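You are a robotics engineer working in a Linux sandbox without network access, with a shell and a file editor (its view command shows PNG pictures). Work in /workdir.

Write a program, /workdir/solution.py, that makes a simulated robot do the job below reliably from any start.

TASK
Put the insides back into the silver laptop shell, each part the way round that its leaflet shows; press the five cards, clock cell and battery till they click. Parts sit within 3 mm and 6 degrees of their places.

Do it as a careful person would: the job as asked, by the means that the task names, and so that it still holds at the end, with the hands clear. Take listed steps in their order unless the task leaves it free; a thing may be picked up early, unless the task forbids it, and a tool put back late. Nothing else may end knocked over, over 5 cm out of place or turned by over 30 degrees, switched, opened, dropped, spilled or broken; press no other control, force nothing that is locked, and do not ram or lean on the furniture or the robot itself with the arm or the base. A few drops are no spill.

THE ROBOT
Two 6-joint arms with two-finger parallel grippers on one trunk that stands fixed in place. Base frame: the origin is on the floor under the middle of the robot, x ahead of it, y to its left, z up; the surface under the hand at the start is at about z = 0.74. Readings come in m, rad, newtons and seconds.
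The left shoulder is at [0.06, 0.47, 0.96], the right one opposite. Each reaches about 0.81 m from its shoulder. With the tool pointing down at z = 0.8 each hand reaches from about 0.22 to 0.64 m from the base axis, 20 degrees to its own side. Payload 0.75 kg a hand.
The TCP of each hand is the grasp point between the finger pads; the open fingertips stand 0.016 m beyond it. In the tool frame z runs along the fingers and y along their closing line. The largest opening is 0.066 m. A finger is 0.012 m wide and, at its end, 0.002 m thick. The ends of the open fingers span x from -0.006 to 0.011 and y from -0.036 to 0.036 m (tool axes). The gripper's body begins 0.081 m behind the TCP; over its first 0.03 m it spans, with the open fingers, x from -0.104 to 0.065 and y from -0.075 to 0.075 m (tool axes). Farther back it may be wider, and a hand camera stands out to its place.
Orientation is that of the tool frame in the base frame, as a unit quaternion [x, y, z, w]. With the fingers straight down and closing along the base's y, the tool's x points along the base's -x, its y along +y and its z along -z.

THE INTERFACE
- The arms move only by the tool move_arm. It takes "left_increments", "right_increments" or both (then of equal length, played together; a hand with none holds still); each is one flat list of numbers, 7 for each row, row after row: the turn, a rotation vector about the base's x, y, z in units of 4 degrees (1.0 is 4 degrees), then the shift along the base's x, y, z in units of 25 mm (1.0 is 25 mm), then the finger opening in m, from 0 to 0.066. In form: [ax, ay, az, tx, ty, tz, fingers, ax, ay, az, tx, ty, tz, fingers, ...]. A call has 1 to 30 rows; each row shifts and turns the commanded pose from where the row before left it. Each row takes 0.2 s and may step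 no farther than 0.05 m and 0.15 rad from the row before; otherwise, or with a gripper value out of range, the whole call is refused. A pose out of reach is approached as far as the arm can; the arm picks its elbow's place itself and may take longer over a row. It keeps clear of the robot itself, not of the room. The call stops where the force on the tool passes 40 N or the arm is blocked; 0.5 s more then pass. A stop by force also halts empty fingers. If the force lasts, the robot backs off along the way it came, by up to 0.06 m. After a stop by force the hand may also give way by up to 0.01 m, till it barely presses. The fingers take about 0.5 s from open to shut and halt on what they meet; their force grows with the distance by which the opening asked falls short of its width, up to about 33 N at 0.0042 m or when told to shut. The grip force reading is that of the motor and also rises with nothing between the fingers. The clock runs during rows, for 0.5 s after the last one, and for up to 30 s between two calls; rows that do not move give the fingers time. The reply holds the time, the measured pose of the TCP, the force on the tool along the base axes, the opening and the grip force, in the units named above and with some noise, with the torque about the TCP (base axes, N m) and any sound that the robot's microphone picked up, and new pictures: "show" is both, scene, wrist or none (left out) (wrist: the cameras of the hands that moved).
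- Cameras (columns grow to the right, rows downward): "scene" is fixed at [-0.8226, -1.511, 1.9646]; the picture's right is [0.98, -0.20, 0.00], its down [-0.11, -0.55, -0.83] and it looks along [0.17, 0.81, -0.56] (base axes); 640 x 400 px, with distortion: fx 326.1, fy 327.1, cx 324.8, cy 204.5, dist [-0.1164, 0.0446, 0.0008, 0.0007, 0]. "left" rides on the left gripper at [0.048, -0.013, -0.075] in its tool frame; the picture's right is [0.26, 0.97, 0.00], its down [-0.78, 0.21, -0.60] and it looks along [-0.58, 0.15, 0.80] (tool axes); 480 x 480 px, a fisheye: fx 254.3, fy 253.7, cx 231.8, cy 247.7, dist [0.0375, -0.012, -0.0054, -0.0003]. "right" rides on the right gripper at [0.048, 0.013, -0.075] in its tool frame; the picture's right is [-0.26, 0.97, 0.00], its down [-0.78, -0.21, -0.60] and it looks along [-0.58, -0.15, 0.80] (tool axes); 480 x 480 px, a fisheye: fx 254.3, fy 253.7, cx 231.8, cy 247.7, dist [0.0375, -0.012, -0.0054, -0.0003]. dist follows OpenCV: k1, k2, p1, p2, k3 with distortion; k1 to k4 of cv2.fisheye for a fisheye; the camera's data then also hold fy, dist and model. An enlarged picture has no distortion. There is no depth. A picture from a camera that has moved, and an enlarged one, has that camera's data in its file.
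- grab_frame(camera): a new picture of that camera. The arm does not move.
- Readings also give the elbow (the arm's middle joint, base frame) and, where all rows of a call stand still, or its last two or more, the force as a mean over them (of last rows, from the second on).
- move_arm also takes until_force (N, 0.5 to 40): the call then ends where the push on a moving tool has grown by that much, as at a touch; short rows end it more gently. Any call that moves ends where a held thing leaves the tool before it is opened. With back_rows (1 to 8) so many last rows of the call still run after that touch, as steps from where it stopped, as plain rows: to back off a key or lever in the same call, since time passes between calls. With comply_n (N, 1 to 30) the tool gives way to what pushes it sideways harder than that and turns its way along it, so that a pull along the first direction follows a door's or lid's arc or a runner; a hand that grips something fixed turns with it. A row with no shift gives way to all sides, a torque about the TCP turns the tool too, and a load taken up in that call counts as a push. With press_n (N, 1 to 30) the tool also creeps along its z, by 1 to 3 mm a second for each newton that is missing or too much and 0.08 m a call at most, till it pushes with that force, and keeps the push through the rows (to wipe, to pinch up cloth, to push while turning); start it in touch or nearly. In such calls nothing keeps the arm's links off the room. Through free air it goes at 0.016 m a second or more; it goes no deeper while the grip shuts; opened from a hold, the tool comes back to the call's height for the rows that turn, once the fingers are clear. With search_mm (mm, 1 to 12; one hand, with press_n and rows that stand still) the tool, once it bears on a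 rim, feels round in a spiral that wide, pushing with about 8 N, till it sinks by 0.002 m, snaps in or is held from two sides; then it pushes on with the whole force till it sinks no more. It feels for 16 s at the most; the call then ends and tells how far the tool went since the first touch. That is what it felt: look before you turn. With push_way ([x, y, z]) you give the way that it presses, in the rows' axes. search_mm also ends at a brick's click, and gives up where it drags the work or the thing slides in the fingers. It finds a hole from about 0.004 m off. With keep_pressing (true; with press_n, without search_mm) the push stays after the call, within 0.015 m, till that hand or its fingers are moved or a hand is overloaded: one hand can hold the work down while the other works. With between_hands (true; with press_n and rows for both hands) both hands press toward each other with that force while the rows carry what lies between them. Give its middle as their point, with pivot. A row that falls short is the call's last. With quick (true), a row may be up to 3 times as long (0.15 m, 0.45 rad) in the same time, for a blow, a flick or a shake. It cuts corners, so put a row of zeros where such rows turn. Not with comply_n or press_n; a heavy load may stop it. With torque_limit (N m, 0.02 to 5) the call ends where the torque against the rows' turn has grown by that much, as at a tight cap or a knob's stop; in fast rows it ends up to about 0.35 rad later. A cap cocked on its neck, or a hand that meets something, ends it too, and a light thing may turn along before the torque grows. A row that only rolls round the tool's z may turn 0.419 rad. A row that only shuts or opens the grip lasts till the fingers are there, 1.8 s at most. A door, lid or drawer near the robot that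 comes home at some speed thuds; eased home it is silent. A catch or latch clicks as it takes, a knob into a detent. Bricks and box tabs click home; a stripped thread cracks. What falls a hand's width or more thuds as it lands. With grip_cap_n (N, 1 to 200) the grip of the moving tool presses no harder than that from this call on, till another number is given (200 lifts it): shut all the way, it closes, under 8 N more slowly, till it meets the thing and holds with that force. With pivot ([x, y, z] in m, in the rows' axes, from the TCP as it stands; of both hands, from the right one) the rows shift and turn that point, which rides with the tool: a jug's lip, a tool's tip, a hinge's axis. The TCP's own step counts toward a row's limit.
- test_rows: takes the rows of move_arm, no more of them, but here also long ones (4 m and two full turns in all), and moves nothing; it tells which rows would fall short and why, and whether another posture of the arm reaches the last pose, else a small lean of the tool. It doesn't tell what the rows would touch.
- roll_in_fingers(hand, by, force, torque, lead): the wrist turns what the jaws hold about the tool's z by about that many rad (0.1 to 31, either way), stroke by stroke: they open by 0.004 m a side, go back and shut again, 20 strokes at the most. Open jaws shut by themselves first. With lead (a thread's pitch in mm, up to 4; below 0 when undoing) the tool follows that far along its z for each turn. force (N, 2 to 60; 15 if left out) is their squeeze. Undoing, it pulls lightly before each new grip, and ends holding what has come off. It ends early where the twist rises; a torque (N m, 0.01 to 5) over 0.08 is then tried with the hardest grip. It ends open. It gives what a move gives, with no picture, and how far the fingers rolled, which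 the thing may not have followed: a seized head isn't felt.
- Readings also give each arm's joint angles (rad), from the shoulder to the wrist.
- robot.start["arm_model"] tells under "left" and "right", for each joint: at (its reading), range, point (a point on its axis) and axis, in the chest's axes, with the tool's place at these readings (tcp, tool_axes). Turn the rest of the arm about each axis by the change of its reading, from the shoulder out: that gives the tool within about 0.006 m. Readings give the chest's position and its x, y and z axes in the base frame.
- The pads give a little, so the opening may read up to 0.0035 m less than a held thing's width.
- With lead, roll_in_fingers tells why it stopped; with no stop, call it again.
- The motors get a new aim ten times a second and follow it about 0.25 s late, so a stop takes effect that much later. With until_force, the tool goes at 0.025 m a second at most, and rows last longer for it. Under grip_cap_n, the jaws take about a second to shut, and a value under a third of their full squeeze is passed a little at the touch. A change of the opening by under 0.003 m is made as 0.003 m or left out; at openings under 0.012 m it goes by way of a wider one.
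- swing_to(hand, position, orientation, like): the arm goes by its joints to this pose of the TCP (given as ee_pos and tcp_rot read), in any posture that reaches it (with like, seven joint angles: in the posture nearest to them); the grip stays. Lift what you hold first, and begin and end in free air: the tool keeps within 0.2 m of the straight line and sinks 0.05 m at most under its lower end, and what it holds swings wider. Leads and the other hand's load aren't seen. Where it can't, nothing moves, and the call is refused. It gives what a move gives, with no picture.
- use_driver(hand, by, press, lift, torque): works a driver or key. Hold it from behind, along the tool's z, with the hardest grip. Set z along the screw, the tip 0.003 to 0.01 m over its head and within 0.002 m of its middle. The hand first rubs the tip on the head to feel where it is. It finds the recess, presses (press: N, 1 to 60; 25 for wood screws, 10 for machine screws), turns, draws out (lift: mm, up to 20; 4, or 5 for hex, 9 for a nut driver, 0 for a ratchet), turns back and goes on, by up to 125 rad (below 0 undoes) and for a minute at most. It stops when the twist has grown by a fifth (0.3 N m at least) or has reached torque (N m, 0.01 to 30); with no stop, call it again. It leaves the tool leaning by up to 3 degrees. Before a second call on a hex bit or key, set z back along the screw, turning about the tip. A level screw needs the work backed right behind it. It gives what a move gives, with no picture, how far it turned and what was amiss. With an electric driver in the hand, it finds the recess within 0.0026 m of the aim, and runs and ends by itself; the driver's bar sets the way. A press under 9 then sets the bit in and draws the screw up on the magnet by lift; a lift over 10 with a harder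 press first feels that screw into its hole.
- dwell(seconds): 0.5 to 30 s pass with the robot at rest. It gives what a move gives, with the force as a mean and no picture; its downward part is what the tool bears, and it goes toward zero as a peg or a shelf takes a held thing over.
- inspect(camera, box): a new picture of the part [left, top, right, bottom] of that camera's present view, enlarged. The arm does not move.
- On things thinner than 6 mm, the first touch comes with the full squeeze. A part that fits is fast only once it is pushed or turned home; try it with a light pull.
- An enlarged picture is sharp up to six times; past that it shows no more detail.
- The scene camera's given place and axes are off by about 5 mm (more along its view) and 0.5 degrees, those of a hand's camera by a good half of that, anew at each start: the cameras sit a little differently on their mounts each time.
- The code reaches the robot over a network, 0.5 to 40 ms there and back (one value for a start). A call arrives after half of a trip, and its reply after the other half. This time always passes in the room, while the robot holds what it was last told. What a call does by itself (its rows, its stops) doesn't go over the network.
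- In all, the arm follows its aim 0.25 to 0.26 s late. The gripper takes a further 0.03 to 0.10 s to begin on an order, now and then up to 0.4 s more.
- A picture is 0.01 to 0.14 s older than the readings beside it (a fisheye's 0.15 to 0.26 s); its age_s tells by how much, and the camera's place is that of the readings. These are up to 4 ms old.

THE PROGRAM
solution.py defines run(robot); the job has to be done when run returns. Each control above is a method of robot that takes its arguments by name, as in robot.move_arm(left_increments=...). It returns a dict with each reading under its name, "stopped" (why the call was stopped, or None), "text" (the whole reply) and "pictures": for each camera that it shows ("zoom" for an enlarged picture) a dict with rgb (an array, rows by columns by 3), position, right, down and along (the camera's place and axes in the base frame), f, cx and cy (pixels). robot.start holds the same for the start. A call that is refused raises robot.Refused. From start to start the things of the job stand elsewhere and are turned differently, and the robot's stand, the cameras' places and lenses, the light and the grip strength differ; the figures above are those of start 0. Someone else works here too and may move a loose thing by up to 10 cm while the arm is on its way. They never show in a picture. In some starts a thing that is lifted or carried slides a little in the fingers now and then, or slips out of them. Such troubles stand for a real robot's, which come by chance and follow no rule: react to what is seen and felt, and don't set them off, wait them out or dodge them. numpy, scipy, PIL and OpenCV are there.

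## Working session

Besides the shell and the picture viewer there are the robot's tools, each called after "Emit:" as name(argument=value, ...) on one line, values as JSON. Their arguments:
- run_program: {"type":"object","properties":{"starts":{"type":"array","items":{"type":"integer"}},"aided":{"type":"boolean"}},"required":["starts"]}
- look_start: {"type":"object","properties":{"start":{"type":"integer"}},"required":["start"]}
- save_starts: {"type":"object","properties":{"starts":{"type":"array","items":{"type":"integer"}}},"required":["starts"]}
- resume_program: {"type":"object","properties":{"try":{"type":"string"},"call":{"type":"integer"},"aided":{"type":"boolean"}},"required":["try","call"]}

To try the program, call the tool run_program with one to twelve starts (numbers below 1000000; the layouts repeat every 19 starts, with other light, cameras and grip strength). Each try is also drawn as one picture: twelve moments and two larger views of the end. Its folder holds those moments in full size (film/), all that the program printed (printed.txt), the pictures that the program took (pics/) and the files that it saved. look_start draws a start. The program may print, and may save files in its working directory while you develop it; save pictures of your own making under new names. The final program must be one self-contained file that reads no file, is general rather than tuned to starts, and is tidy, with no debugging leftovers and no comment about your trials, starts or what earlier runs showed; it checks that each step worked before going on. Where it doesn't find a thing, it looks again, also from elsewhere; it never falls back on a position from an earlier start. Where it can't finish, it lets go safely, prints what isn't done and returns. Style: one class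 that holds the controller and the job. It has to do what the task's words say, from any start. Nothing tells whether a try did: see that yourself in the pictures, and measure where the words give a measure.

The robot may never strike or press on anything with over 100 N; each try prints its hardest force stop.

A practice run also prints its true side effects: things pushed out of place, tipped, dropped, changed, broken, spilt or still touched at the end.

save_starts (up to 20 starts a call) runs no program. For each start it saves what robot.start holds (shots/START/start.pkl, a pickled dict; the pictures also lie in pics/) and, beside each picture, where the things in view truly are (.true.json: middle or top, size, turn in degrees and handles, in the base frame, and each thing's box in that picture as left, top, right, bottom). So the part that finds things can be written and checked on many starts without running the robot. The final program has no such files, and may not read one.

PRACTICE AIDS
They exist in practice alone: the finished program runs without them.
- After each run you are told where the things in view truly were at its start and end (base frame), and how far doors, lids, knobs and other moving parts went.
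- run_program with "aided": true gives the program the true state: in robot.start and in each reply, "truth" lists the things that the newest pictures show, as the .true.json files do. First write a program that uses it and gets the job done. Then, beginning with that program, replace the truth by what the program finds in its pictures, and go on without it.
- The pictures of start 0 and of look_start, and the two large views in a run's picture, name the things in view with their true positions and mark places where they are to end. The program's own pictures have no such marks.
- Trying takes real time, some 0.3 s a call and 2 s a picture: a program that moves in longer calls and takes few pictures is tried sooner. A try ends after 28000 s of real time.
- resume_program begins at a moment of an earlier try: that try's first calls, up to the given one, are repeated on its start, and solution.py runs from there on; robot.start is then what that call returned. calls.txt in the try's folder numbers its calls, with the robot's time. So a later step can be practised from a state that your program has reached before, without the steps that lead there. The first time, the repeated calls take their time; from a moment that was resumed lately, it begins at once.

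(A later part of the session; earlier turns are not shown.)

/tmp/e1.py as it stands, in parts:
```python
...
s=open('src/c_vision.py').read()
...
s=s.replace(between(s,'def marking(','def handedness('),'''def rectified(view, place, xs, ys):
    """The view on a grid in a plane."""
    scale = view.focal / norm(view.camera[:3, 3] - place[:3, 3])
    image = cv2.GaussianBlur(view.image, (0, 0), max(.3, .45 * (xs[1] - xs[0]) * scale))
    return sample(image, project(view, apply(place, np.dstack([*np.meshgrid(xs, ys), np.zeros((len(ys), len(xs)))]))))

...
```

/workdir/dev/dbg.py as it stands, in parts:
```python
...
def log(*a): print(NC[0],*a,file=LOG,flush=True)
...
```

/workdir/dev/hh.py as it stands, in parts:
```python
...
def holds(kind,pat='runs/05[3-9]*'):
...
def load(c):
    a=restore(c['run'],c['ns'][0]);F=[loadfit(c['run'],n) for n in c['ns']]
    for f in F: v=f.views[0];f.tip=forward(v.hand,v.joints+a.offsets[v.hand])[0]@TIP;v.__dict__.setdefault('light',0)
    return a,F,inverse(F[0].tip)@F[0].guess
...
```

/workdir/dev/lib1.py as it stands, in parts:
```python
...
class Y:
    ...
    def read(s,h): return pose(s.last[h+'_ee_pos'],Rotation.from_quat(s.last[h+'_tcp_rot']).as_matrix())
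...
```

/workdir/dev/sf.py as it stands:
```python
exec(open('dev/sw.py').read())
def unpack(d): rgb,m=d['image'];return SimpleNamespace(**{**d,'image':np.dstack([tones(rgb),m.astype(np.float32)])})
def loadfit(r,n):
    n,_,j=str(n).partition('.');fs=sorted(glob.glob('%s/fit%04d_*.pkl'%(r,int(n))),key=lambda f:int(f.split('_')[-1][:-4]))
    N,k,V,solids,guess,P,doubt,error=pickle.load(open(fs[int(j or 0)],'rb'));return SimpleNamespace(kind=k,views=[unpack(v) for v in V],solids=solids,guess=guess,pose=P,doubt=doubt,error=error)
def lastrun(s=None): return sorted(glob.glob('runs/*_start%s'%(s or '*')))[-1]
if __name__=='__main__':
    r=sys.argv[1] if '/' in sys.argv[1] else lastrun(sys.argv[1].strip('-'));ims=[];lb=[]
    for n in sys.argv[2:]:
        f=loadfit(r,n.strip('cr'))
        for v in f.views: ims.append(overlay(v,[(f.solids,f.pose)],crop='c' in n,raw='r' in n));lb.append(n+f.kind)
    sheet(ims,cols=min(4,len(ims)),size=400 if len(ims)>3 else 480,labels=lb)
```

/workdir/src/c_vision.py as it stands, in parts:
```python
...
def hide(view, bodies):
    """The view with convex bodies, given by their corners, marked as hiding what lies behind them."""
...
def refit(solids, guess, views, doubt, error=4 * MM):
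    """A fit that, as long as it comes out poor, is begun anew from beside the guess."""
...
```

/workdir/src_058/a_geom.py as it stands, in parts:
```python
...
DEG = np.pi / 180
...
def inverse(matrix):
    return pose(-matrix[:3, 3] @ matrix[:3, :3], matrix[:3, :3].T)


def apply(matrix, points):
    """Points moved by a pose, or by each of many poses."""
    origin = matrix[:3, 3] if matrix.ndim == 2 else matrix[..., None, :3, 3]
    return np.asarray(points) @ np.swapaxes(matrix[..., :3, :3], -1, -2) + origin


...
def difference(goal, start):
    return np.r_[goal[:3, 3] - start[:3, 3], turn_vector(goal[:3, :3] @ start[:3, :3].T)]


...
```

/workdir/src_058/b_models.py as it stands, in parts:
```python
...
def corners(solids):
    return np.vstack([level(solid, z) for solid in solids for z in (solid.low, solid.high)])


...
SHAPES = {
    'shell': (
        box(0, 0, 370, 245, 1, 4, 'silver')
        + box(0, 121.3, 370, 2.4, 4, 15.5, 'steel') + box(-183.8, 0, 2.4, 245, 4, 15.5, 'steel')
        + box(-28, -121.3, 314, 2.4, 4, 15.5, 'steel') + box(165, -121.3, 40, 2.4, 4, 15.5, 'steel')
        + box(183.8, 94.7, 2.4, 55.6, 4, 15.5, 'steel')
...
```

```bash
cd /workdir && cat dev/hh.py dev/mo.py dev/ck.py dev/lg.sh dev/s.sh dev/sub.py; ls runs | tail -30; df -h . | tail -1; grep -h 'inspect pipe' runs/05[5-9]*/log.txt | cut -c1-140
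```

```text
# in-hand hinge views: collects (prior, first view, later views)
__name__='x';exec(open('dev/mo.py').read());import re
exec(open('dev/sf.py').read().split('\n',1)[1])
def holds(kind,pat='runs/05[3-9]*'):
    out=[]
    for r in sorted(glob.glob(pat)):
        try: L=open(r+'/log.txt').read().split('\n')
        except: continue
        cur=None
        for l in L:
            if ' > pick ' in l: cur=dict(run=r,ns=[],pinched=False,end='') if l.endswith('> pick '+kind) else None
            if cur is None: continue
            if 'pinch gap' in l: cur['pinched']=True;out.append(cur)
            m=re.match(r'(\d+) +fit '+kind+r' .* z(-?[\d.]+)$',l)
            if m and cur['pinched'] and float(m[2])>-100 and int(m[1]) not in cur['ns']: cur['ns'].append(int(m[1]))
            if cur['pinched'] and ' lower ' in l: cur['end']=l.split('lower')[1];cur['n']=cur.get('n',0)+1
            if 'inspect' in l or 'STATE' in l or 'follow_shell' in l:
                cur['ok']='True' in l;cur=None
    return [c for c in out if c['ns']]
def load(c):
    a=restore(c['run'],c['ns'][0]);F=[loadfit(c['run'],n) for n in c['ns']]
    for f in F: v=f.views[0];f.tip=forward(v.hand,v.joints+a.offsets[v.hand])[0]@TIP;v.__dict__.setdefault('light',0)
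    return a,F,inverse(F[0].tip)@F[0].guess
def lines(v,solids,P,col,im=None):
    if im is None: im=np.ascontiguousarray(np.clip(np.exp(v.image[...,:3])-14,0,255).astype(np.uint8))
    for s in solids: cv2.polylines(im,[np.int32(project(v,apply(P,level(s,s.high)))*8)],True,col,1,cv2.LINE_AA,3)
    return im
def mosaic(ims,lb,cols=6,S=266):
    o=np.zeros((-(-len(ims)//cols)*S,cols*S,3),np.uint8)
    for i,im in enumerate(ims):
        im=cv2.resize(im,(S,S),interpolation=cv2.INTER_AREA);cv2.putText(im,lb[i],(3,14),0,.45,(255,0,255),1);o[i//cols*S:i//cols*S+S,i%cols*S:i%cols*S+S]=im
    cv2.imwrite('/tmp/a.png',o[...,::-1])
# mosaic of sweeps with the charted clutter: python3 dev/mo.py runs/X/V0080.pkl ...
exec(open('dev/ce.py').read())
def loadF(f):
    V,n,shell,truth=pickle.load(open(f,'rb'));out=[]
    for d in V:
        rgb,m=d['image'];out.append(SimpleNamespace(**{**d,'image':np.dstack([tones(rgb),m.astype(np.float32)])}))
    l=0
    for v in out: l=v.light=daylight(v.image,l)
    return out,n,shell,truth
def mos(V,step=.0015,x1=1.0):
    X,Y=np.meshgrid(np.arange(x1,.12,-step),np.arange(.8,-.72,-step),indexing='ij');P=np.dstack([X,Y,0*X+.748]);best=np.full(X.shape,-9.);out=np.zeros(X.shape+(3,),np.uint8)
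    for v in V:
        im=sample(v.image,project(v,P));r=unit(P-v.camera[:3,3]);s=np.where(im[...,3]>.99,-r[...,2],-10);m=s>best;best[m]=s[m];out[m]=np.clip(np.exp(im[m][:,:3])-14,0,255)
    return out
if __name__=='__main__':
    ims=[]
    for f in sys.argv[1:]:
        V,n,shell,truth=loadF(f);a=offline(0);a.shell.pose=shell;a.table=shell[2,3];a.chart(V);im=mos(V)
        px=lambda p:np.int32(np.c_[(.8-p[:,1])/.0015,(1.0-p[:,0])/.0015])
        for t in a.clutter:
            for s in t.solids[:1]+t.solids[-1:]: cv2.polylines(im,[px(s.outline)],True,(255,0,0),1)
        cv2.polylines(im,[px(a.mat[:,0])],True,(0,255,0),1);cv2.putText(im,f,(5,15),0,.5,(255,0,255));ims.append(im)
    cols=2 if len(ims)>2 else 1
    while len(ims)%cols: ims.append(0*ims[0])
    cv2.imwrite('/tmp/a.png',np.vstack([np.hstack(ims[i:i+cols]) for i in range(0,len(ims),cols)])[...,::-1])
def restore(run,n):
    st=[s for s in sorted(glob.glob(run+'/state*.pkl')) if int(s[-8:-4])<=n][-1]
    a=offline(0);d,_=pickle.load(open(st,'rb'));vars(a).update(d)
    for p in a.parts: p.solids=SHAPES[p.kind];vars(p).setdefault('shunned',[]);vars(p).setdefault('misses',0)
    return a
__name__='x';exec(open('dev/mo.py').read())
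# cell in late sweeps of 058_start31
for n in (525,579):
    r='runs/058_start31';V,_,shell,truth=loadF(r+'/V%04d.pkl'%n);a=restore(r,n);p=[p for p in a.parts if p.kind.endswith('cell')][0]
    for k in ('cell','fallen cell'):
        a.reshape(p,k);p.pose=None
        print(n,k,a.spot(p,V),None if p.pose is None else p.pose[:3,3]*1e3)
# circle check on close views
def unp(d):
    rgb,m=d['image'];return SimpleNamespace(**{**d,'image':np.dstack([tones(rgb),m.astype(np.float32)])})
for f in sorted(glob.glob('runs/05*/mark*.pkl')):
    n,k,V,solids,guess,place,_,_=pickle.load(open(f,'rb'))
    if solids[0].colour!='metal': continue
    v=unp(V[0]);(s,x,y,_),=circles(v,apply(place,UP*.0032),.03,1)
    print(f,'%.2f'%s,np.round((np.array([x,y])-place[:2,3])*1e3,1),'mark %.3f'%marking(v,solids[0],place))
# condensed log
grep -v -e '  fit ' -e '   lower' -e '   hop' -e ' > pick' -e ' > insert' -e '> spot' -e pinch -e STATE -e follow_shell -e 'put_down' -e 'heard: snap' -e 'SETBACK' "/workdir/runs/$1/log.txt" | grep -v -P 'route \S+ c[0-4]\.\d .*lean\S+ $' | awk '{k=$0; sub(/^[0-9]+/,"",k); gsub(/[0-9]/,"",k); if(k!=l || $0!~/TEXT/) print; l=k}' | cut -c1-${2:-130}
# detail of a stretch of a log: s.sh RUN FROM TO [width]
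awk -v a=$2 -v b=$3 '$1>=a && $1<=b' /workdir/runs/$1/log.txt | grep -v -e 'fit .* q0\.[0-3]' | awk '{k=$0; sub(/\[.*/,"",k); sub(/q[0-9.]+ n[0-9]+/,"",k); if(k!=l) print; l=k}' | cut -c1-${4:-130}
def sub(p,*pairs):
    s=open(p).read()
    for a,b in zip(pairs[::2],pairs[1::2]):
        assert a in s,(p,a)
        s=s.replace(a,b)
    open(p,'w').write(s)
056_start3
056_start6
056_start8
056_start9
057_start1
057_start13
057_start14
057_start15
057_start16
057_start17
057_start3
058_start23
058_start26
058_start27
058_start28
058_start29
058_start30
058_start31
058_start32
058_start33
058_start37
058_start38
058_start40
059_start26
059_start27
059_start30
059_start31
059_start32
059_start38
059_start40
/dev/vda        252G   32G   50G  39% /
302    inspect pipe True [0.5 -0.2 -2.4 | 0.3 0.3 0.8][0.3 0.0 -0.0 | -0.0 0.0 0.9]
1400    inspect pipe True [0.7 0.3 -2.7 | -0.2 0.4 -0.1][0.7 0.6 0.0 | 0.0 0.0 0.1]
1766    inspect pipe True [0.9 0.6 -2.5 | 0.2 -1.1 -0.0][0.9 0.6 0.0 | -0.0 -0.0 -0.1]
2098    inspect pipe True [0.9 0.6 -2.3 | 0.5 -1.0 0.0][0.9 0.6 0.0 | 0.0 -0.0 0.0]
275    inspect pipe True [0.9 0.2 -2.7 | -1.0 -0.3 -0.2][0.9 0.3 0.0 | 0.0 -0.0 -0.2]
1095    inspect pipe True [0.9 -0.9 -1.9 | 0.3 0.3 0.4][0.9 -0.9 0.0 | 0.0 -0.0 0.4]
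389    inspect pipe True [0.9 0.3 -1.2 | -1.3 -1.2 0.1][0.9 0.5 0.0 | -0.0 -0.0 -0.0]
1659    inspect pipe True [0.8 -0.0 -1.2 | -1.5 -1.0 0.0][0.8 0.1 -0.0 | -0.0 0.0 0.0]
296    inspect pipe True [-0.0 -0.7 -1.1 | -0.8 -0.9 0.0][-0.1 -0.6 0.0 | 0.0 -0.0 0.0]
307    inspect pipe True [0.1 0.1 1.9 | -1.6 -3.9 0.3][0.1 0.1 0.0 | -0.0 -0.0 0.3]
1657    inspect pipe True [0.6 -1.4 -1.3 | -0.3 -1.1 1.0][0.7 -1.6 0.0 | 0.0 0.0 1.0]
263    inspect pipe True [0.6 -0.4 -1.4 | -0.9 -1.3 0.5][0.6 -0.3 0.0 | -0.0 0.0 0.5]
1131    inspect pipe True [0.7 -1.0 -1.2 | -1.2 -0.8 0.6][0.7 -1.0 -0.0 | -0.0 0.0 0.6]
271    inspect pipe True [0.4 1.0 -1.6 | 0.6 -1.1 -0.3][0.3 0.9 0.0 | 0.0 0.0 -0.3]
1034    inspect pipe True [0.6 0.6 -1.6 | 0.1 -1.1 -0.2][0.5 0.6 -0.0 | 0.0 0.0 -0.3]
282    inspect pipe True [0.7 0.5 -1.6 | -1.0 -1.5 -0.2][0.7 0.6 0.0 | -0.0 -0.0 -0.2]
1172    inspect pipe True [0.7 0.1 -1.8 | -1.2 -1.3 -0.3][0.7 0.1 0.0 | -0.0 0.0 -0.2]
1292    inspect pipe True [0.6 -0.0 -1.7 | -1.2 -1.4 -0.2][0.6 0.0 0.0 | -0.0 -0.0 -0.2]
1412    inspect pipe True [0.7 -0.0 -1.7 | -1.1 -1.4 -0.2][0.6 -0.0 -0.0 | 0.0 0.0 -0.2]
310    inspect pipe True [0.3 0.3 -1.2 | -1.1 -1.3 -0.1][0.4 0.3 0.0 | 0.0 -0.0 0.0]
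1547    inspect pipe True [0.7 0.1 -1.4 | -0.8 -0.7 -0.1][0.7 0.1 0.0 | -0.0 0.0 -0.1]
1783    inspect pipe True [0.6 0.1 -1.1 | -0.7 -1.1 -0.2][0.7 0.2 0.0 | -0.0 0.0 -0.2]
254    inspect pipe True [0.8 0.3 -1.1 | -0.7 -0.9 0.2][0.8 0.3 0.0 | -0.0 0.0 0.2]
1349    inspect pipe True [0.2 -2.6 -1.5 | -1.0 -0.5 1.7][0.2 -2.5 -0.0 | -0.0 0.0 1.7]
1445    inspect pipe True [0.3 -2.5 -1.3 | -0.7 -0.7 1.7][0.3 -2.4 0.0 | -0.0 -0.0 1.7]
1541    inspect pipe True [0.3 -2.5 -1.3 | -0.9 -0.8 1.6][0.3 -2.4 0.0 | -0.0 -0.0 1.6]
326    inspect pipe True [0.6 -0.9 -1.3 | -1.2 -1.2 0.7][0.6 -0.9 0.0 | 0.0 0.0 0.7]
1188    inspect pipe True [0.9 -1.3 -1.5 | -1.1 -1.1 0.5][1.0 -1.2 0.0 | -0.0 0.0 0.5]
294    inspect pipe True [-0.0 -0.6 -1.6 | -1.3 -1.3 0.5][-0.0 -0.5 0.0 | -0.0 -0.0 0.5]
1677    inspect pipe True [0.9 -0.9 -2.1 | -1.1 -1.4 0.4][0.9 -0.9 0.0 | 0.0 0.0 0.5]
283    inspect pipe True [0.7 -0.2 -1.2 | -1.1 -1.3 0.3][0.7 -0.1 0.0 | -0.0 -0.0 0.3]
1267    inspect pipe True [0.8 -1.2 -1.4 | -1.1 -0.9 0.6][0.8 -1.1 0.0 | -0.0 -0.0 0.6]
286    inspect pipe True [0.0 -0.0 -1.4 | -1.1 -1.3 0.4][0.1 -0.0 0.0 | -0.0 -0.0 0.5]
1160    inspect pipe True [0.9 -1.1 -1.4 | -1.1 -1.3 0.5][0.9 -1.0 0.0 | -0.0 -0.0 0.5]
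277    inspect pipe True [0.5 0.7 -1.1 | -0.8 -1.0 -0.2][0.5 0.7 0.0 | -0.0 0.0 -0.2]
1388    inspect pipe True [0.8 -1.3 -1.4 | -0.9 -0.9 0.7][0.8 -1.2 0.0 | 0.0 -0.0 0.7]
335    inspect pipe True [-0.2 -0.8 -1.3 | -1.0 -1.1 0.4][-0.2 -0.8 0.0 | 0.0 -0.0 0.4]
1164    inspect pipe True [0.7 -1.5 -1.7 | -1.6 -1.1 0.8][0.8 -1.5 0.0 | 0.0 0.0 0.8]
282    inspect pipe True [0.2 -0.3 -1.1 | -0.9 -1.4 -0.0][0.1 -0.2 0.0 | 0.0 0.0 0.1]
1603    inspect pipe True [0.8 -1.2 -1.3 | -0.5 -0.8 0.3][0.8 -1.1 0.0 | 0.0 -0.0 0.3]
260    inspect pipe True [0.7 0.3 -0.9 | -0.8 -1.1 0.1][0.7 0.4 0.0 | 0.0 -0.0 0.0]
1102    inspect pipe True [0.8 -0.8 -0.9 | -0.7 -0.9 0.3][0.8 -0.8 0.0 | -0.0 -0.0 0.3]
281    inspect pipe True [0.9 0.0 -0.9 | -1.1 -0.9 0.3][0.8 0.1 0.0 | -0.0 0.0 0.3]
1046    inspect pipe True [0.8 -1.2 -0.8 | -0.7 -0.7 0.5][0.8 -1.1 -0.0 | -0.0 0.0 0.5]
1219    inspect pipe True [0.7 -1.1 -0.9 | -0.9 -0.7 0.5][0.7 -1.0 0.0 | -0.0 -0.0 0.5]
1348    inspect pipe True [0.8 -1.0 -1.0 | -0.5 -0.7 0.5][0.8 -1.0 0.0 | 0.0 0.0 0.5]
287    inspect pipe True [0.9 1.0 -2.0 | 1.5 -1.2 0.2][0.9 1.0 0.0 | -0.0 0.0 0.3]
1372    inspect pipe True [0.5 -0.2 -2.1 | 1.1 -1.1 0.7][0.5 -0.1 0.0 | -0.0 0.0 0.7]
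1493    inspect pipe True [0.5 -0.4 -1.9 | 0.9 -1.1 0.6][0.5 -0.2 0.0 | 0.0 -0.0 0.6]
1613    inspect pipe True [0.5 -0.2 -2.1 | 1.1 -1.0 0.7][0.4 -0.2 0.0 | 0.0 0.0 0.7]
296    inspect pipe True [0.3 -0.3 -1.3 | -0.8 -1.3 0.7][0.2 -0.2 -0.0 | -0.0 0.0 0.7]
914    inspect pipe True [0.3 -0.1 -1.3 | -0.8 -1.0 0.4][0.2 -0.1 0.0 | 0.0 0.0 0.4]
1019    inspect pipe True [0.2 -0.1 -1.3 | -1.0 -1.0 0.4][0.2 -0.1 0.0 | 0.0 -0.0 0.4]
1124    inspect pipe True [0.2 -0.2 -1.3 | -0.8 -1.0 0.4][0.2 -0.1 0.0 | -0.0 0.0 0.4]
1370    inspect pipe True [0.1 -0.2 -1.3 | -0.7 -1.1 0.5][0.2 -0.1 0.0 | 0.0 0.0 0.5]
1486    inspect pipe True [0.3 -0.2 -1.4 | -0.9 -1.0 0.4][0.2 -0.1 -0.0 | -0.0 -0.0 0.4]
341    inspect pipe True [-1.2 1.3 2.1 | -0.8 -5.5 -0.7][-1.2 1.3 0.0 | 0.0 0.0 -0.7]
1056    inspect pipe True [-0.7 0.7 2.3 | -1.5 -4.8 -0.5][-0.7 0.8 0.0 | 0.0 -0.0 -0.5]
1255    inspect pipe True [-0.8 0.5 1.9 | -1.8 -4.6 -0.4][-0.8 0.7 0.0 | -0.0 -0.0 -0.4]
338    inspect pipe True [-0.1 0.1 2.1 | -1.4 -4.0 0.5][-0.1 0.2 0.0 | 0.0 0.0 0.5]
1227    inspect pipe True [0.9 -0.7 -1.2 | -1.0 -1.0 0.4][0.9 -0.6 0.0 | 0.0 0.0 0.4]
1346    inspect pipe True [0.9 -0.5 -1.3 | -0.8 -1.0 0.4][0.9 -0.5 0.0 | -0.0 0.0 0.4]
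1472    inspect pipe True [0.9 -0.5 -1.3 | -0.8 -1.0 0.3][0.9 -0.5 -0.0 | 0.0 -0.0 0.3]
1685    inspect pipe True [0.9 -0.5 -1.3 | -0.7 -1.0 0.4][0.9 -0.5 0.0 | -0.0 -0.0 0.4]
271    inspect pipe True [0.3 0.3 2.0 | -2.0 -4.3 -0.0][0.2 0.5 0.0 | -0.0 -0.0 0.0]
1010    inspect pipe True [0.7 0.2 -1.2 | -0.8 -0.9 0.3][0.7 0.3 -0.0 | 0.0 0.0 0.3]
1246    inspect pipe True [0.7 0.2 -1.2 | -0.9 -0.9 0.3][0.7 0.3 -0.0 | 0.0 -0.0 0.3]
1357    inspect pipe True [0.7 0.1 -1.3 | -1.0 -0.8 0.3][0.7 0.2 0.0 | 0.0 -0.0 0.3]
305    inspect pipe True [0.0 0.1 -1.2 | -0.7 -0.8 0.3][0.1 0.2 0.0 | -0.0 -0.0 0.2]
1123    inspect pipe True [0.6 -0.6 -1.6 | -0.4 -1.0 0.1][0.8 -0.7 -0.0 | -0.0 0.0 0.1]
1391    inspect pipe True [0.7 -0.7 -1.6 | -0.5 -1.0 0.1][0.7 -0.6 -0.0 | -0.0 -0.0 0.0]
299    inspect pipe True [0.0 -0.1 -2.0 | 1.0 -1.0 0.7][-0.1 -0.1 0.0 | -0.0 0.0 0.6]
329    inspect pipe True [0.3 0.2 -1.4 | 1.1 -1.8 0.8][0.2 0.1 -0.0 | -0.0 -0.0 0.7]
1515    inspect pipe True [0.9 -0.1 -2.1 | 1.2 -1.2 0.6][0.8 -0.1 -0.0 | -0.0 -0.0 0.6]
```

```bash
cd /workdir && python3 - <<'E'
import glob,re,collections
C=collections.Counter();N=collections.Counter();runs=0
for r in sorted(glob.glob('runs/05[3-9]*')):
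    try:L=open(r+'/log.txt').read().split('\n')
    except: continue
    cur=None;s=[]
    for l in L:
        if ' > pick ' in l: cur=l.split('> pick ')[1];N[cur]+=1
        if 'STOPPED' in l and 'left the tool' in l: C[cur]+=1;s.append(cur)
    print(r,s)
print({k:(C[k],N[k]) for k in N})
E
```

```text
runs/053_start2 ['chip', 'chip', 'storage']
runs/053_start4 []
runs/053_start6 []
runs/053_start8 []
runs/054_start13 []
runs/054_start14 []
runs/054_start15 []
runs/054_start16 []
runs/054_start17 []
runs/054_start18 []
runs/054_start19 []
runs/054_start2 []
runs/054_start4 []
runs/054_start6 []
runs/055_start2 ['battery']
runs/055_start4 []
runs/056_start10 ['board', 'modem']
runs/056_start11 ['memory', 'battery']
runs/056_start12 []
runs/056_start3 ['pipe']
runs/056_start6 []
runs/056_start8 []
runs/056_start9 ['blower', 'memory', 'reader']
runs/057_start1 []
runs/057_start13 ['chip', 'chip', 'cell']
runs/057_start14 []
runs/057_start15 ['reader']
runs/057_start16 ['memory', 'reader', 'battery']
runs/057_start17 []
runs/057_start3 ['fallen reader']
runs/058_start23 ['storage']
runs/058_start26 []
runs/058_start27 []
runs/058_start28 []
runs/058_start29 ['cell']
runs/058_start30 []
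runs/058_start31 ['cell', 'cell', 'modem']
runs/058_start32 []
runs/058_start33 []
runs/058_start37 ['reader']
runs/058_start38 []
runs/058_start40 ['reader']
runs/059_start26 ['storage', 'reader']
runs/059_start27 ['blower', 'pipe', 'memory']
runs/059_start30 ['chip']
runs/059_start31 ['storage']
runs/059_start32 ['chip', 'memory', 'cell']
runs/059_start38 ['memory', 'cell', 'storage', 'reader']
runs/059_start40 ['pipe', 'modem', 'reader']
{'blower': (2, 36), 'jack': (0, 41), 'board': (1, 38), 'chip': (6, 79), 'memory': (6, 109), 'hinge': (0, 86), 'modem': (3, 41), 'radio': (0, 39), 'storage': (5, 47), 'port': (0, 43), 'reader': (8, 43), 'pipe': (3, 39), 'cell': (6, 38), 'upright caddy': (0, 32), 'upright drive': (0, 76), 'speaker': (0, 107), 'battery': (3, 65), 'fallen jack': (0, 1), 'endwise jack': (0, 1), 'sidelong jack': (0, 1), 'fallen chip': (0, 1), 'fallen memory': (0, 2), 'fallen cell': (0, 3), 'fallen modem': (0, 2), 'fallen blower': (0, 1), 'fallen radio': (0, 1), 'fallen storage': (0, 4), 'fallen port': (0, 1), 'fallen reader': (1, 1), 'fallen speaker': (0, 1)}
```

```bash
cd /workdir && cat > /tmp/h2.py <<'E'
exec(open('dev/hh.py').read())
H=SHAPES['hinge']
for c in holds('hinge'):
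    try: a,F,prior=load(c)
    except Exception as e: continue
    f=F[0];v=f.views[0];g=f.guess
    cam=apply(inverse(g),v.camera[:3,3])*1e3
    closing=np.square(prior[1,:3])
    out=[]
    for name,solids,views,doubt in (
        ('full',H,[v],[.003,.003,.003,.08,.08,.08]),
        ('plate',H[:3],[hide(v,[apply(g,corners([s])) for s in H[3:]])],[.002,.002,.0007,.03,.03,.03]),
        ('nobar',H[:3]+H[5:],[hide(v,[apply(g,corners([s])) for s in H[3:5]])],[.002,.002,.0007,.03,.03,.03])):
        r=refit(solids,g,views,doubt,.004);d=difference(inverse(g)@r.pose,np.eye(4))
        out.append('q%.2f n%3d [%4.1f %4.1f %4.1f|%4.1f %4.1f %4.1f]'%(r.quality,r.count,*d[:3]*1e3,*d[3:]/DEG))
    print(c['run'][5:],c['ns'][0],'cam',np.round(cam).astype(int),'Y' if closing[1]>.5 else 'X',*out,c.get('n'),c.get('ok'))
E
python3 /tmp/h2.py 2>&1 | cut -c1-230
```

```text
053_start2 628 cam [ -3  26 129] X q0.61 n288 [-0.3  0.1  0.0|-0.1  0.5 -0.0] q0.94 n260 [-0.3  0.2 -0.1| 0.2 -0.1 -0.0] q0.81 n268 [-0.3  0.2 -0.0| 0.0 -0.2  0.0] 1 False
055_start2 1334 cam [-69 -15  95] Y q0.70 n476 [ 0.1 -0.1  0.5| 0.1 -0.1  0.6] q0.86 n410 [ 0.1 -0.0  0.4| 0.0 -0.1  0.6] q0.87 n421 [ 0.1 -0.0  0.4| 0.0 -0.1  0.6] 1 True
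055_start2 1370 cam [-3 85 87] X q0.72 n512 [-0.1 -2.9  1.3|-0.6 -0.1 -0.0] q0.93 n408 [-0.1 -2.9  1.2|-0.7  0.0 -0.1] q0.83 n424 [-0.1 -2.9  1.2|-0.6  0.0 -0.1] 1 True
055_start4 1004 cam [  5  42 114] X q0.77 n392 [ 0.4  0.5  0.4|-0.5 -0.5  1.4] q0.98 n298 [ 0.4  0.5  0.1|-0.1  0.9  1.1] q0.77 n298 [ 0.4  0.5  0.2|-0.2  0.8  1.2] 1 True
055_start4 1040 cam [  9  -8 127] Y q0.94 n394 [ 0.1 -0.1  0.4| 0.4 -0.0 -0.0] q1.00 n242 [ 0.1 -0.1  0.3| 0.3  0.4  0.0] q0.91 n258 [ 0.1 -0.1  0.3| 0.3  0.5  0.0] 1 False
055_start4 1070 cam [ 23  34 123] X q0.79 n374 [ 0.2  0.1  1.3|-0.8  0.4 -0.0] q0.95 n303 [-0.0  0.0  0.4|-0.0  0.8 -0.1] q0.85 n341 [ 0.1  0.0  0.7|-0.5  0.5 -0.1] 1 True
056_start10 1490 cam [ -1  48 116] X q0.50 n259 [-0.5  0.2  0.1| 1.1  0.3 -0.4] q0.66 n205 [-0.5  0.2  0.1| 0.5 -0.7 -0.1] q0.58 n213 [-0.5  0.2  0.2|-0.2  0.2 -0.1] 1 True
056_start10 1524 cam [ 25 -48 116] X q0.60 n324 [ 0.4  0.1  0.5| 1.0  0.3 -0.2] q0.73 n253 [ 0.3  0.1  0.2|-0.0  0.8 -0.1] q0.58 n234 [ 0.4  0.0  0.4| 0.2  0.3 -0.2] 1 False
056_start10 1545 cam [ -3 -43 116] X q0.65 n335 [ 0.1  0.6  0.4|-0.1  0.2 -0.0] q0.81 n249 [ 0.0  0.7  0.2|-0.3  0.6  0.0] q0.72 n261 [ 0.1  0.6  0.4|-0.5  0.1  0.0] 13 True
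056_start11 1676 cam [ 28  10 122] Y q0.63 n240 [ 2.3 -0.1  0.5|-0.1  0.6  0.0] q0.96 n236 [ 2.3 -0.2  0.3|-0.2  0.1 -0.0] q0.70 n228 [ 2.3 -0.2  0.3|-0.2  0.4  0.0] 1 False
056_start11 1718 cam [ 27  11 120] Y q0.70 n264 [-0.3  0.2  0.8| 0.7  0.4  0.8] q0.95 n231 [-0.3  0.1  0.5|-0.2  0.6  0.8] q0.76 n226 [-0.3  0.1  0.6|-0.2  0.4  0.8] 1 False
056_start11 1761 cam [ 17  11 122] Y q0.54 n144 [ 0.3  0.2  0.3| 0.3  0.0 -0.5] q0.83 n 96 [ 0.3  0.1  0.1|-0.1  0.3 -0.4] q0.79 n125 [ 0.3  0.1  0.1|-0.3  0.0 -0.4] 1 False
056_start12 1423 cam [  0  43 117] X q0.71 n388 [ 0.2 -0.4  0.3|-0.2  0.2  0.6] q1.00 n312 [ 0.2 -0.4  0.2| 0.2  0.7  0.5] q0.90 n338 [ 0.2 -0.4  0.2|-0.1  0.2  0.5] 13 True
056_start12 1537 cam [  3  12 128] Y q0.38 n 95 [-0.4  2.9  2.6| 2.6  0.1  0.4] q1.00 n 45 [ 0.0 -2.8 -0.0| 0.0 -0.0  0.1] q0.61 n 71 [-0.0 -3.6  0.0| 0.6  0.1  0.2] 1 False
056_start12 1572 cam [  4  11 125] Y q0.40 n106 [ 0.3  3.0  2.2| 3.0 -0.1 -0.1] q1.00 n 44 [ 0.8 -2.8 -0.0|-0.0 -0.0 -0.3] q0.47 n 70 [ 0.6 -0.2  0.3|-0.3 -0.3  0.1] 1 False
056_start12 1597 cam [  4  11 128] Y q0.35 n 76 [-0.1  2.2  1.4|-0.9  0.1 -0.4] q0.61 n 46 [ 0.5 -0.0 -0.0|-0.1 -0.0 -0.3] q0.65 n 66 [ 0.5 -3.1  0.1| 0.2 -0.4 -0.3] 1 False
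056_start12 1633 cam [  5  12 129] Y q0.36 n 85 [-0.9  3.0  2.1| 2.6  0.3  0.0] q0.60 n 48 [-0.5 -0.2  0.0| 0.0  0.0  0.1] q0.68 n 75 [-0.5 -2.8  0.0| 0.1  0.0  0.1] 1 False
056_start12 1734 cam [  4  11 129] Y q0.36 n 79 [-0.5  2.5  1.7|-0.9  0.1 -0.1] q0.62 n 48 [-0.1 -0.1  0.0|-0.0  0.0 -0.2] q0.59 n 72 [-0.1  0.0  0.3|-0.1 -0.2  0.0] 1 False
056_start12 1760 cam [  6  11 129] Y q0.34 n 73 [ 0.5  2.7  1.8|-1.0  0.2 -0.6] q0.68 n 52 [ 0.9  0.1  0.0|-0.1  0.1 -0.2] q0.58 n 76 [ 0.9 -2.1  0.1| 0.2 -0.2 -0.3] 1 False
056_start12 1795 cam [  5  10 127] Y q0.36 n 92 [ 2.0  2.4  1.0|-1.1 -2.3 -0.1] q1.00 n 45 [ 0.4 -2.8 -0.0|-0.1 -0.0 -0.3] q0.42 n 55 [ 0.4 -0.1  0.3|-0.1 -0.4 -0.0] None False
056_start3 915 cam [ 28 -34 118] X q0.62 n300 [-0.6  0.2 -0.6| 0.8  1.2 -0.7] q0.87 n276 [-0.5  0.2 -0.1| 0.7  0.1 -0.7] q0.73 n276 [-0.5  0.2 -0.1| 0.7  0.1 -0.7] 1 True
056_start3 959 cam [ 30 -16 125] Y q0.87 n360 [-0.5  0.3  0.6|-0.5  0.1 -0.2] q1.00 n279 [-0.6  0.3  0.2|-0.3  0.7 -0.3] q0.92 n311 [-0.6  0.3  0.4|-0.6  0.5 -0.2] 1 False
056_start3 996 cam [ 26  35 122] X q0.82 n414 [ 0.2  0.4  1.9|-0.8  0.5  0.1] q0.99 n334 [-0.1  0.3  0.8| 0.4  1.3 -0.1] q0.88 n364 [-0.0  0.3  1.0|-0.3  0.6  0.0] 13 True
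056_start6 928 cam [  8 -12 134] Y q0.91 n411 [-0.5 -0.3  0.4|-0.1 -0.1  0.0] q1.00 n256 [-0.5 -0.3  0.3| 0.2  0.2  0.0] q1.00 n287 [-0.5 -0.3  0.4|-0.1 -0.1  0.0] 1 True
056_start6 964 cam [ 10 -12 133] Y q0.92 n410 [ 0.3 -0.1  0.6| 0.4 -1.0 -0.4] q1.00 n257 [ 0.3 -0.1  0.5| 0.6 -0.0 -0.5] q0.96 n301 [ 0.3 -0.1  0.5|-0.2 -0.9 -0.4] 1 False
056_start6 997 cam [  1 -52 108] X q0.78 n477 [-0.2 -0.1  1.2| 0.1  0.6 -0.5] q1.00 n358 [-0.2 -0.1  1.0|-0.2  0.8 -0.5] q0.92 n385 [-0.2 -0.0  1.0| 0.1  0.6 -0.5] 1 True
056_start8 1073 cam [ -4  56 110] X q0.63 n387 [ 0.1  0.2  0.1| 0.1 -1.4  0.6] q0.80 n285 [ 0.1  0.3  0.1| 0.4  0.0  0.5] q0.70 n287 [ 0.1  0.3  0.1| 0.3  0.0  0.5] 1 True
056_start9 1372 cam [ 15   9 129] Y q0.51 n130 [ 2.0  0.0  1.0|-1.9  0.3 -0.6] q0.74 n 87 [ 2.0 -0.0  0.5|-0.3  0.4 -0.5] q0.64 n101 [ 2.1 -0.0  0.4|-0.2 -1.0 -0.4] 1 False
056_start9 1413 cam [ 15  10 127] Y q0.44 n121 [ 0.7  3.0  0.4|-0.1 -0.7  0.6] q0.88 n106 [ 0.7  0.0  0.1| 0.3  0.1  0.5] q0.78 n132 [ 0.7  0.0  0.2|-0.1 -0.7  0.5] 1 False
056_start9 1443 cam [ 14  10 125] Y q0.67 n208 [ 1.3  0.8  1.0| 0.1 -0.7 -2.8] q0.86 n140 [ 1.3  0.9  0.5|-0.4  0.1 -2.8] q0.83 n168 [ 1.4  0.9  0.5| 0.2 -0.7 -2.8] 1 True
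056_start9 1482 cam [ 22   7 131] X q0.91 n239 [ 0.1 -1.6  1.3|-0.4  0.0  0.1] q1.00 n201 [ 0.0 -1.7  1.0|-0.8 -0.2  0.2] q0.91 n238 [ 0.0 -1.7  1.0|-0.4  0.1  0.1] 1 False
056_start9 1510 cam [ -3 -52 108] X q0.72 n356 [ 0.1  0.2 -6.4| 0.0  0.2 -0.2] q0.54 n239 [ 0.9 -1.5 -0.1| 0.4  0.7 -0.0] q0.44 n210 [ 0.9 -1.6 -0.1| 0.3  0.2 -0.3] 1 True
057_start13 1359 cam [ -2  15 129] Y q0.64 n177 [ 0.1  0.5  1.1|-0.3 -0.3 -0.0] q0.68 n 49 [ 0.0  0.3 -0.0| 0.0 -0.1  0.2] q0.82 n111 [ 0.0  0.3  0.0|-0.3  0.1  0.1] 1 False
057_start13 1390 cam [ 24  12 120] X q0.84 n313 [ 0.3 -0.5  0.7|-1.0 -0.0 -0.7] q0.96 n235 [ 0.3 -0.4  0.3|-0.3  0.8 -0.8] q0.84 n254 [ 0.3 -0.4  0.5|-0.2  0.0 -0.8] 2 True
057_start14 1112 cam [ 21 -74 100] X q0.76 n583 [ 0.2  1.7  0.8|-0.2 -0.1 -0.1] q0.97 n512 [ 0.1  2.0  0.3|-0.4  0.9 -0.1] q0.87 n527 [ 0.1  2.0  0.3|-0.5  1.0 -0.0] 1 False
057_start14 1274 cam [  3  67 107] X q0.76 n489 [ 0.0  0.4  1.2| 0.5  0.9  0.1] q0.97 n396 [ 0.0  0.2  0.9| 0.4  1.2  0.1] q0.86 n401 [ 0.0  0.2  0.9| 0.4  1.2  0.1] 1 True
057_start14 1310 cam [  3  -4 132] X q0.90 n232 [ 0.2  0.5  1.1|-0.4  0.2 -0.4] q0.90 n173 [ 0.1  0.6  0.2| 0.1 -0.1 -0.4] q0.90 n213 [ 0.1  0.6  0.3|-0.3  0.4 -0.3] 1 True
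057_start15 1084 cam [ 24 -11 128] X q0.79 n268 [-0.2  0.2  0.1| 0.5  0.3  0.4] q0.98 n223 [-0.2  0.2  0.0| 0.4  0.5  0.4] q0.90 n244 [-0.2  0.2  0.1| 0.5  0.3  0.4] 1 True
057_start15 1121 cam [ 25  -1 129] X q0.94 n242 [ 0.1 -1.4  0.5|-0.4  0.9  0.7] q0.95 n200 [ 0.1 -1.4  0.5|-0.2  0.6  0.7] q0.91 n223 [ 0.1 -1.4  0.6|-0.4  0.3  0.8] 1 False
057_start15 1154 cam [ 25  39 111] X q0.64 n374 [ 0.9 -0.2  0.4|-1.3 -0.6  0.4] q1.00 n346 [ 0.8 -0.3 -0.1|-0.6  0.3  0.2] q0.80 n355 [ 0.9 -0.2  0.3|-0.6 -0.6  0.3] 1 True
057_start16 1577 cam [  0  51 112] X q0.59 n330 [-0.1 -0.5  0.1|-0.2  0.3  0.9] q0.76 n241 [-0.1 -0.4  0.4| 0.4  0.1  0.8] q0.70 n252 [-0.1 -0.5  0.1|-0.2  0.3  0.9] 1 True
057_start16 1615 cam [ -6  13 125] Y q0.76 n206 [-0.3 -0.2 -3.6|-0.6  0.9  0.1] q0.89 n 62 [-0.0  0.1 -0.0| 0.1 -0.1  0.3] q0.82 n105 [-0.0  0.1 -0.1|-0.0 -0.6  0.3] 1 False
057_start16 1645 cam [ -7 -60 114] X q0.67 n420 [-0.1 -0.4  0.8| 0.1 -0.6  0.4] q0.86 n328 [-0.1 -0.4  0.8|-0.1 -0.3  0.5] q0.79 n340 [-0.1 -0.4  0.8|-0.1 -0.4  0.5] 1 True
057_start17 1077 cam [ -1  39 126] X q0.69 n373 [-0.1 -0.5  0.3|-0.6  0.5  0.7] q0.92 n292 [-0.1 -0.5  0.2|-0.4  0.1  0.7] q0.83 n311 [-0.2 -0.4  0.3| 0.4  0.5  0.6] 4 True
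057_start17 1130 cam [ -4  14 135] Y q0.77 n195 [-0.5  0.5  0.2|-0.0  0.0  0.4] q1.00 n 74 [-0.4  0.4  0.0|-0.0  0.1  0.2] q0.97 n127 [-0.4  0.5  0.4| 0.6 -0.1  0.2] 1 False
057_start17 1160 cam [  2 -42 111] X q0.76 n420 [-0.4 -0.0  0.5| 1.0 -0.5 -0.1] q0.99 n326 [-0.3 -0.2  0.6|-0.8  0.0  0.1] q0.90 n352 [-0.4 -0.1  0.2| 0.2  0.2  0.0] 11 True
058_start23 1051 cam [  0  46 114] X q0.62 n363 [ 0.0 -0.5 -0.4|-0.2  0.3  0.2] q0.88 n298 [ 0.1 -0.4 -0.1| 0.1  0.5  0.2] q0.81 n317 [ 0.1 -0.5 -0.3|-0.3  0.2  0.3] 1 True
058_start23 1087 cam [  4 -12 126] Y q0.85 n392 [-0.1 -0.6  0.5|-0.2  0.2  0.1] q0.99 n262 [-0.1 -0.6  0.4| 0.2  0.1  0.0] q0.91 n285 [-0.1 -0.6  0.4|-0.2  0.2  0.1] 1 False
058_start23 1124 cam [ 24 -17 130] X q0.90 n201 [ 0.3 -0.3  0.3| 0.3 -0.2  0.1] q1.00 n161 [ 0.3 -0.3  0.3| 0.2 -0.2  0.1] q0.90 n194 [ 0.3 -0.3  0.2| 0.3 -0.2  0.1] 1 True
058_start28 1283 cam [ 16  14 130] Y q0.54 n172 [ 0.3  0.1  0.6|-0.7 -0.1 -0.1] q0.83 n118 [ 0.2  0.2  0.4| 0.3  0.4 -0.1] q0.76 n143 [ 0.3  0.2  0.3|-0.6 -0.5 -0.2] 1 True
058_start28 1318 cam [ 24  17 131] X q0.90 n209 [ 0.1 -0.1  0.5|-0.0  0.3 -0.7] q0.99 n167 [ 0.0 -0.1  0.3|-0.7 -0.6 -0.4] q0.89 n202 [ 0.0 -0.2  0.2|-0.1  0.3 -0.7] 1 False
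058_start28 1355 cam [ 23  32 121] X q0.71 n368 [ 0.2 -0.5 -0.3| 0.1  0.4  0.2] q0.98 n313 [ 0.2 -0.5 -0.1| 0.2 -0.4  0.3] q0.88 n351 [ 0.2 -0.5 -0.2| 0.0  0.4  0.2] 1 True
058_start29 1061 cam [ -3  49 119] X q0.51 n248 [ 0.0  0.2  0.1| 0.7 -0.4 -0.2] q0.70 n210 [ 0.0  0.2  0.1| 0.4 -0.5 -0.1] q0.61 n217 [ 0.0  0.2  0.1| 0.3 -0.4 -0.1] 2 True
058_start29 1105 cam [ -1  16 131] X q0.74 n253 [-0.1 -0.1  0.6|-0.3 -0.3  0.2] q1.00 n198 [-0.1 -0.1  0.3| 0.0 -0.2  0.1] q0.88 n225 [-0.1 -0.0  0.4|-0.2 -0.2  0.1] 1 False
058_start29 1128 cam [  0 -16 123] X q0.78 n290 [ 0.1 -1.2  0.6|-0.3  0.2  0.3] q0.99 n213 [ 0.1 -1.2  0.5|-0.3 -0.3  0.3] q0.89 n230 [ 0.1 -1.2  0.5|-0.4  0.2  0.3] 1 True
058_start31 1444 cam [ -2  29 112] X q0.61 n260 [-0.0 -0.2  0.2|-1.4 -1.6  0.8] q0.94 n249 [ 0.0 -0.1  0.1|-0.3  0.1  0.6] q0.75 n233 [ 0.0 -0.1  0.0| 0.1  0.0  0.6] 13 True
058_start31 1570 cam [-41 -15  98] Y q0.61 n332 [-0.1 -0.2  0.2| 0.4 -0.1  0.7] q0.76 n277 [-0.1 -0.2  0.2| 0.1 -0.0  0.6] q0.78 n292 [-0.1 -0.2  0.2| 0.2 -0.0  0.6] 1 True
058_start33 967 cam [ -1  16 126] X q0.59 n224 [ 0.2  0.3  0.0|-0.1 -0.2 -0.0] q0.98 n196 [ 0.2  0.3 -0.0|-0.1 -0.1 -0.0] q0.83 n213 [ 0.2  0.2 -0.0|-0.1 -0.1 -0.1] 1 False
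058_start33 998 cam [ 25 -25 124] X q0.66 n337 [ 0.0 -0.2 -0.1|-0.3 -0.5 -0.2] q0.97 n305 [-0.0 -0.1 -0.2| 0.3 -0.3 -0.2] q0.83 n323 [ 0.0 -0.1 -0.1| 0.2 -0.5 -0.2] 1 False
058_start33 1040 cam [ 25 -61 105] X q0.74 n516 [-0.2  0.0  0.1| 0.0 -0.1 -0.1] q0.87 n402 [-0.2  0.1  0.0| 0.0  0.1 -0.1] q0.78 n431 [-0.2  0.0  0.1| 0.0 -0.1 -0.1] 1 False
058_start33 1070 cam [ 28  47 116] X q0.70 n401 [ 0.3  0.3  0.2|-2.1  0.8  0.9] q0.95 n355 [ 0.3  0.3  0.1|-1.0  0.9  0.7] q0.85 n372 [ 0.3  0.3  0.1|-1.0  0.8  0.7] 1 True
058_start37 940 cam [ 23 -15 121] X q0.81 n298 [ 0.3 -0.4 -0.0|-0.1  0.3  0.5] q0.96 n233 [ 0.3 -0.4  0.0| 0.0  0.2  0.5] q0.86 n260 [ 0.3 -0.4  0.0| 0.0  0.3  0.5] 1 False
058_start37 982 cam [ 27 -10 125] Y q0.88 n397 [-0.2 -0.1  0.6|-0.2  0.3  0.2] q1.00 n308 [-0.3 -0.1  0.4|-0.3  0.9  0.3] q0.97 n350 [-0.3 -0.1  0.5|-0.3  0.3  0.2] 1 False
058_start37 1015 cam [ 24  34 118] X q0.70 n362 [ 0.5 -0.3  1.2|-1.0  0.2 -0.0] q0.87 n295 [ 0.3 -0.4  0.6|-0.2  1.1 -0.2] q0.77 n320 [ 0.3 -0.4  0.5|-0.5  0.3 -0.1] 1 True
058_start40 1253 cam [  7  15 130] Y q0.79 n192 [-0.1 -0.2 -0.1|-0.2  0.8  0.4] q0.95 n 71 [-0.1 -0.1  0.2| 0.2  0.3  0.7] q0.92 n106 [-0.1 -0.1  0.1| 0.5  0.6  0.6] 1 True
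058_start40 1289 cam [ 27  16 129] X q0.91 n198 [-0.3  0.2  0.3|-0.3  0.2 -0.8] q1.00 n162 [-0.3  0.1  0.2|-0.2  0.5 -0.8] q0.92 n197 [-0.3  0.2  0.2|-0.3  0.2 -0.8] 1 False
058_start40 1316 cam [ -3  36 122] X q0.62 n334 [ 0.0 -0.4  0.7| 2.0  0.2 -0.2] q0.95 n307 [ 0.0 -0.5  0.5| 1.3 -0.3 -0.1] q0.83 n312 [ 0.0 -0.5  0.5| 1.3  0.2 -0.2] 1 False
058_start40 1341 cam [ 26 -57 112] X q0.75 n453 [-0.2  0.1 -0.0| 0.3 -0.4 -0.7] q0.98 n389 [-0.2  0.1 -0.2| 0.2 -0.2 -0.6] q0.89 n409 [-0.2  0.1 -0.1| 0.2 -0.2 -0.7] 1 True
059_start26 1236 cam [ 22 -25 124] X q0.70 n353 [ 0.3 -0.5 -0.1| 0.6 -0.0 -0.5] q0.91 n291 [ 0.3 -0.5 -0.1| 0.5 -0.2 -0.5] q0.79 n318 [ 0.3 -0.5 -0.1| 0.4 -0.0 -0.5] 1 True
059_start26 1271 cam [ 15  10 128] Y q0.61 n179 [ 0.4  0.2  0.9| 0.3 -0.3  1.3] q1.00 n121 [ 0.4  0.2  0.5| 0.4  0.7  1.3] q0.96 n161 [ 0.4  0.2  0.6| 0.3 -0.3  1.2] 1 False
059_start26 1307 cam [ 24  34 123] X q0.49 n240 [ 0.2  0.8  1.3|-0.7  0.3  0.9] q0.61 n182 [ 0.1  0.7  0.2| 0.5  0.4  0.9] q0.42 n194 [-2.7  0.7  0.1| 0.2  3.2  0.5] 1 False
059_start26 1338 cam [  1 -54 114] X q0.65 n340 [-0.8  0.4  0.5|-0.0  1.2  0.7] q0.84 n269 [-0.7  0.4  0.5| 0.1 -0.4  0.3] q0.75 n277 [-0.7  0.4  0.4|-0.0  1.1  0.6] 1 True
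059_start27 1140 cam [  1  55 105] X q0.69 n380 [ 0.2  0.0  0.6|-0.2  0.3  0.0] q0.82 n277 [ 0.2  0.1  0.6| 0.4  0.6 -0.1] q0.76 n298 [ 0.2  0.0  0.5|-0.2  0.3 -0.0] 1 True
059_start27 1177 cam [ 22  15 121] X q0.91 n223 [ 0.2  0.3  0.8| 0.4  0.1 -0.1] q1.00 n175 [ 0.1  0.3  0.5|-0.4  0.1  0.0] q0.89 n218 [ 0.1  0.3  0.7| 0.4  0.1 -0.0] 1 False
059_start27 1215 cam [ 16 -17 124] Y q0.69 n183 [-0.2  0.3 -0.0| 1.1  0.0 -0.4] q1.00 n135 [-0.2  0.3  0.1| 0.1 -0.1 -0.4] q0.92 n162 [-0.2  0.3 -0.0| 1.1  0.0 -0.4] 1 True
059_start30 1559 cam [ 22  10 123] Y q0.62 n192 [ 0.1  0.3  0.6|-0.9  0.8 -0.8] q0.97 n165 [ 0.1  0.3  0.5|-0.1  0.7 -0.8] q0.85 n186 [ 0.1  0.3  0.5| 0.2  0.8 -0.8] 1 False
059_start30 1652 cam [ -9  10 123] Y q0.73 n200 [-0.2  0.2  0.4| 0.8  0.0  0.1] q0.91 n 65 [-0.2 -0.0  0.1|-0.1  0.1  0.3] q0.90 n124 [-0.2 -0.0  0.2| 0.6  0.0  0.0] 1 True
059_start31 1086 cam [ -1  36 106] X q0.61 n298 [ 0.1 -0.1  0.7| 0.1 -0.1  0.5] q0.93 n269 [ 0.1 -0.2  0.4|-0.1  0.5  0.4] q0.81 n264 [ 0.1 -0.2  0.3|-0.2 -0.0  0.5] 1 True
059_start31 1123 cam [  3  14 116] Y q0.42 n 96 [-0.2  3.3  1.2| 2.8 -0.0  0.0] q0.67 n 51 [ 0.1 -0.1  0.1|-0.1  0.1 -0.3] q0.59 n 80 [ 0.0  0.1  0.2|-0.6 -0.2  0.0] 9 False
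059_start32 1203 cam [ -5  14 129] Y q0.84 n222 [-0.4  0.1  0.5| 0.3  0.1  0.8] q0.87 n 63 [-0.4  0.0  0.0| 0.1 -0.0  0.7] q0.94 n128 [-0.3  0.1  0.3| 0.2  0.2  0.6] 1 False
059_start32 1249 cam [  6  16 127] Y q0.50 n122 [-0.2  3.7  1.2| 2.7  0.2  0.1] q0.75 n 51 [ 0.1 -0.2 -0.2|-0.0 -0.0 -0.4] q0.68 n 80 [ 0.1  0.1  0.1|-1.1 -0.0  0.2] 1 False
059_start32 1294 cam [-74 -14  78] Y q0.70 n466 [ 0.6 -0.2  0.3|-0.0  0.0  0.1] q0.90 n416 [ 0.6 -0.2  0.2|-0.0 -0.0  0.1] q0.90 n422 [ 0.6 -0.2  0.2|-0.0 -0.0  0.1] 1 True
059_start32 1327 cam [ -3 -14 127] Y q0.88 n409 [ 0.1 -0.2  0.6|-0.6 -0.1 -0.4] q0.98 n260 [ 0.1 -0.2  0.3| 0.5 -0.3 -0.4] q0.92 n284 [ 0.1 -0.2  0.4|-0.5 -0.0 -0.3] 1 False
059_start32 1359 cam [ 25  35 119] X q0.66 n311 [ 0.4 -0.5  1.7| 0.1  0.8 -0.5] q0.78 n256 [ 0.3 -0.7  0.7| 0.8  1.1 -0.6] q0.64 n262 [ 0.3 -0.7  0.1| 0.6  0.6 -0.5] 1 True
```

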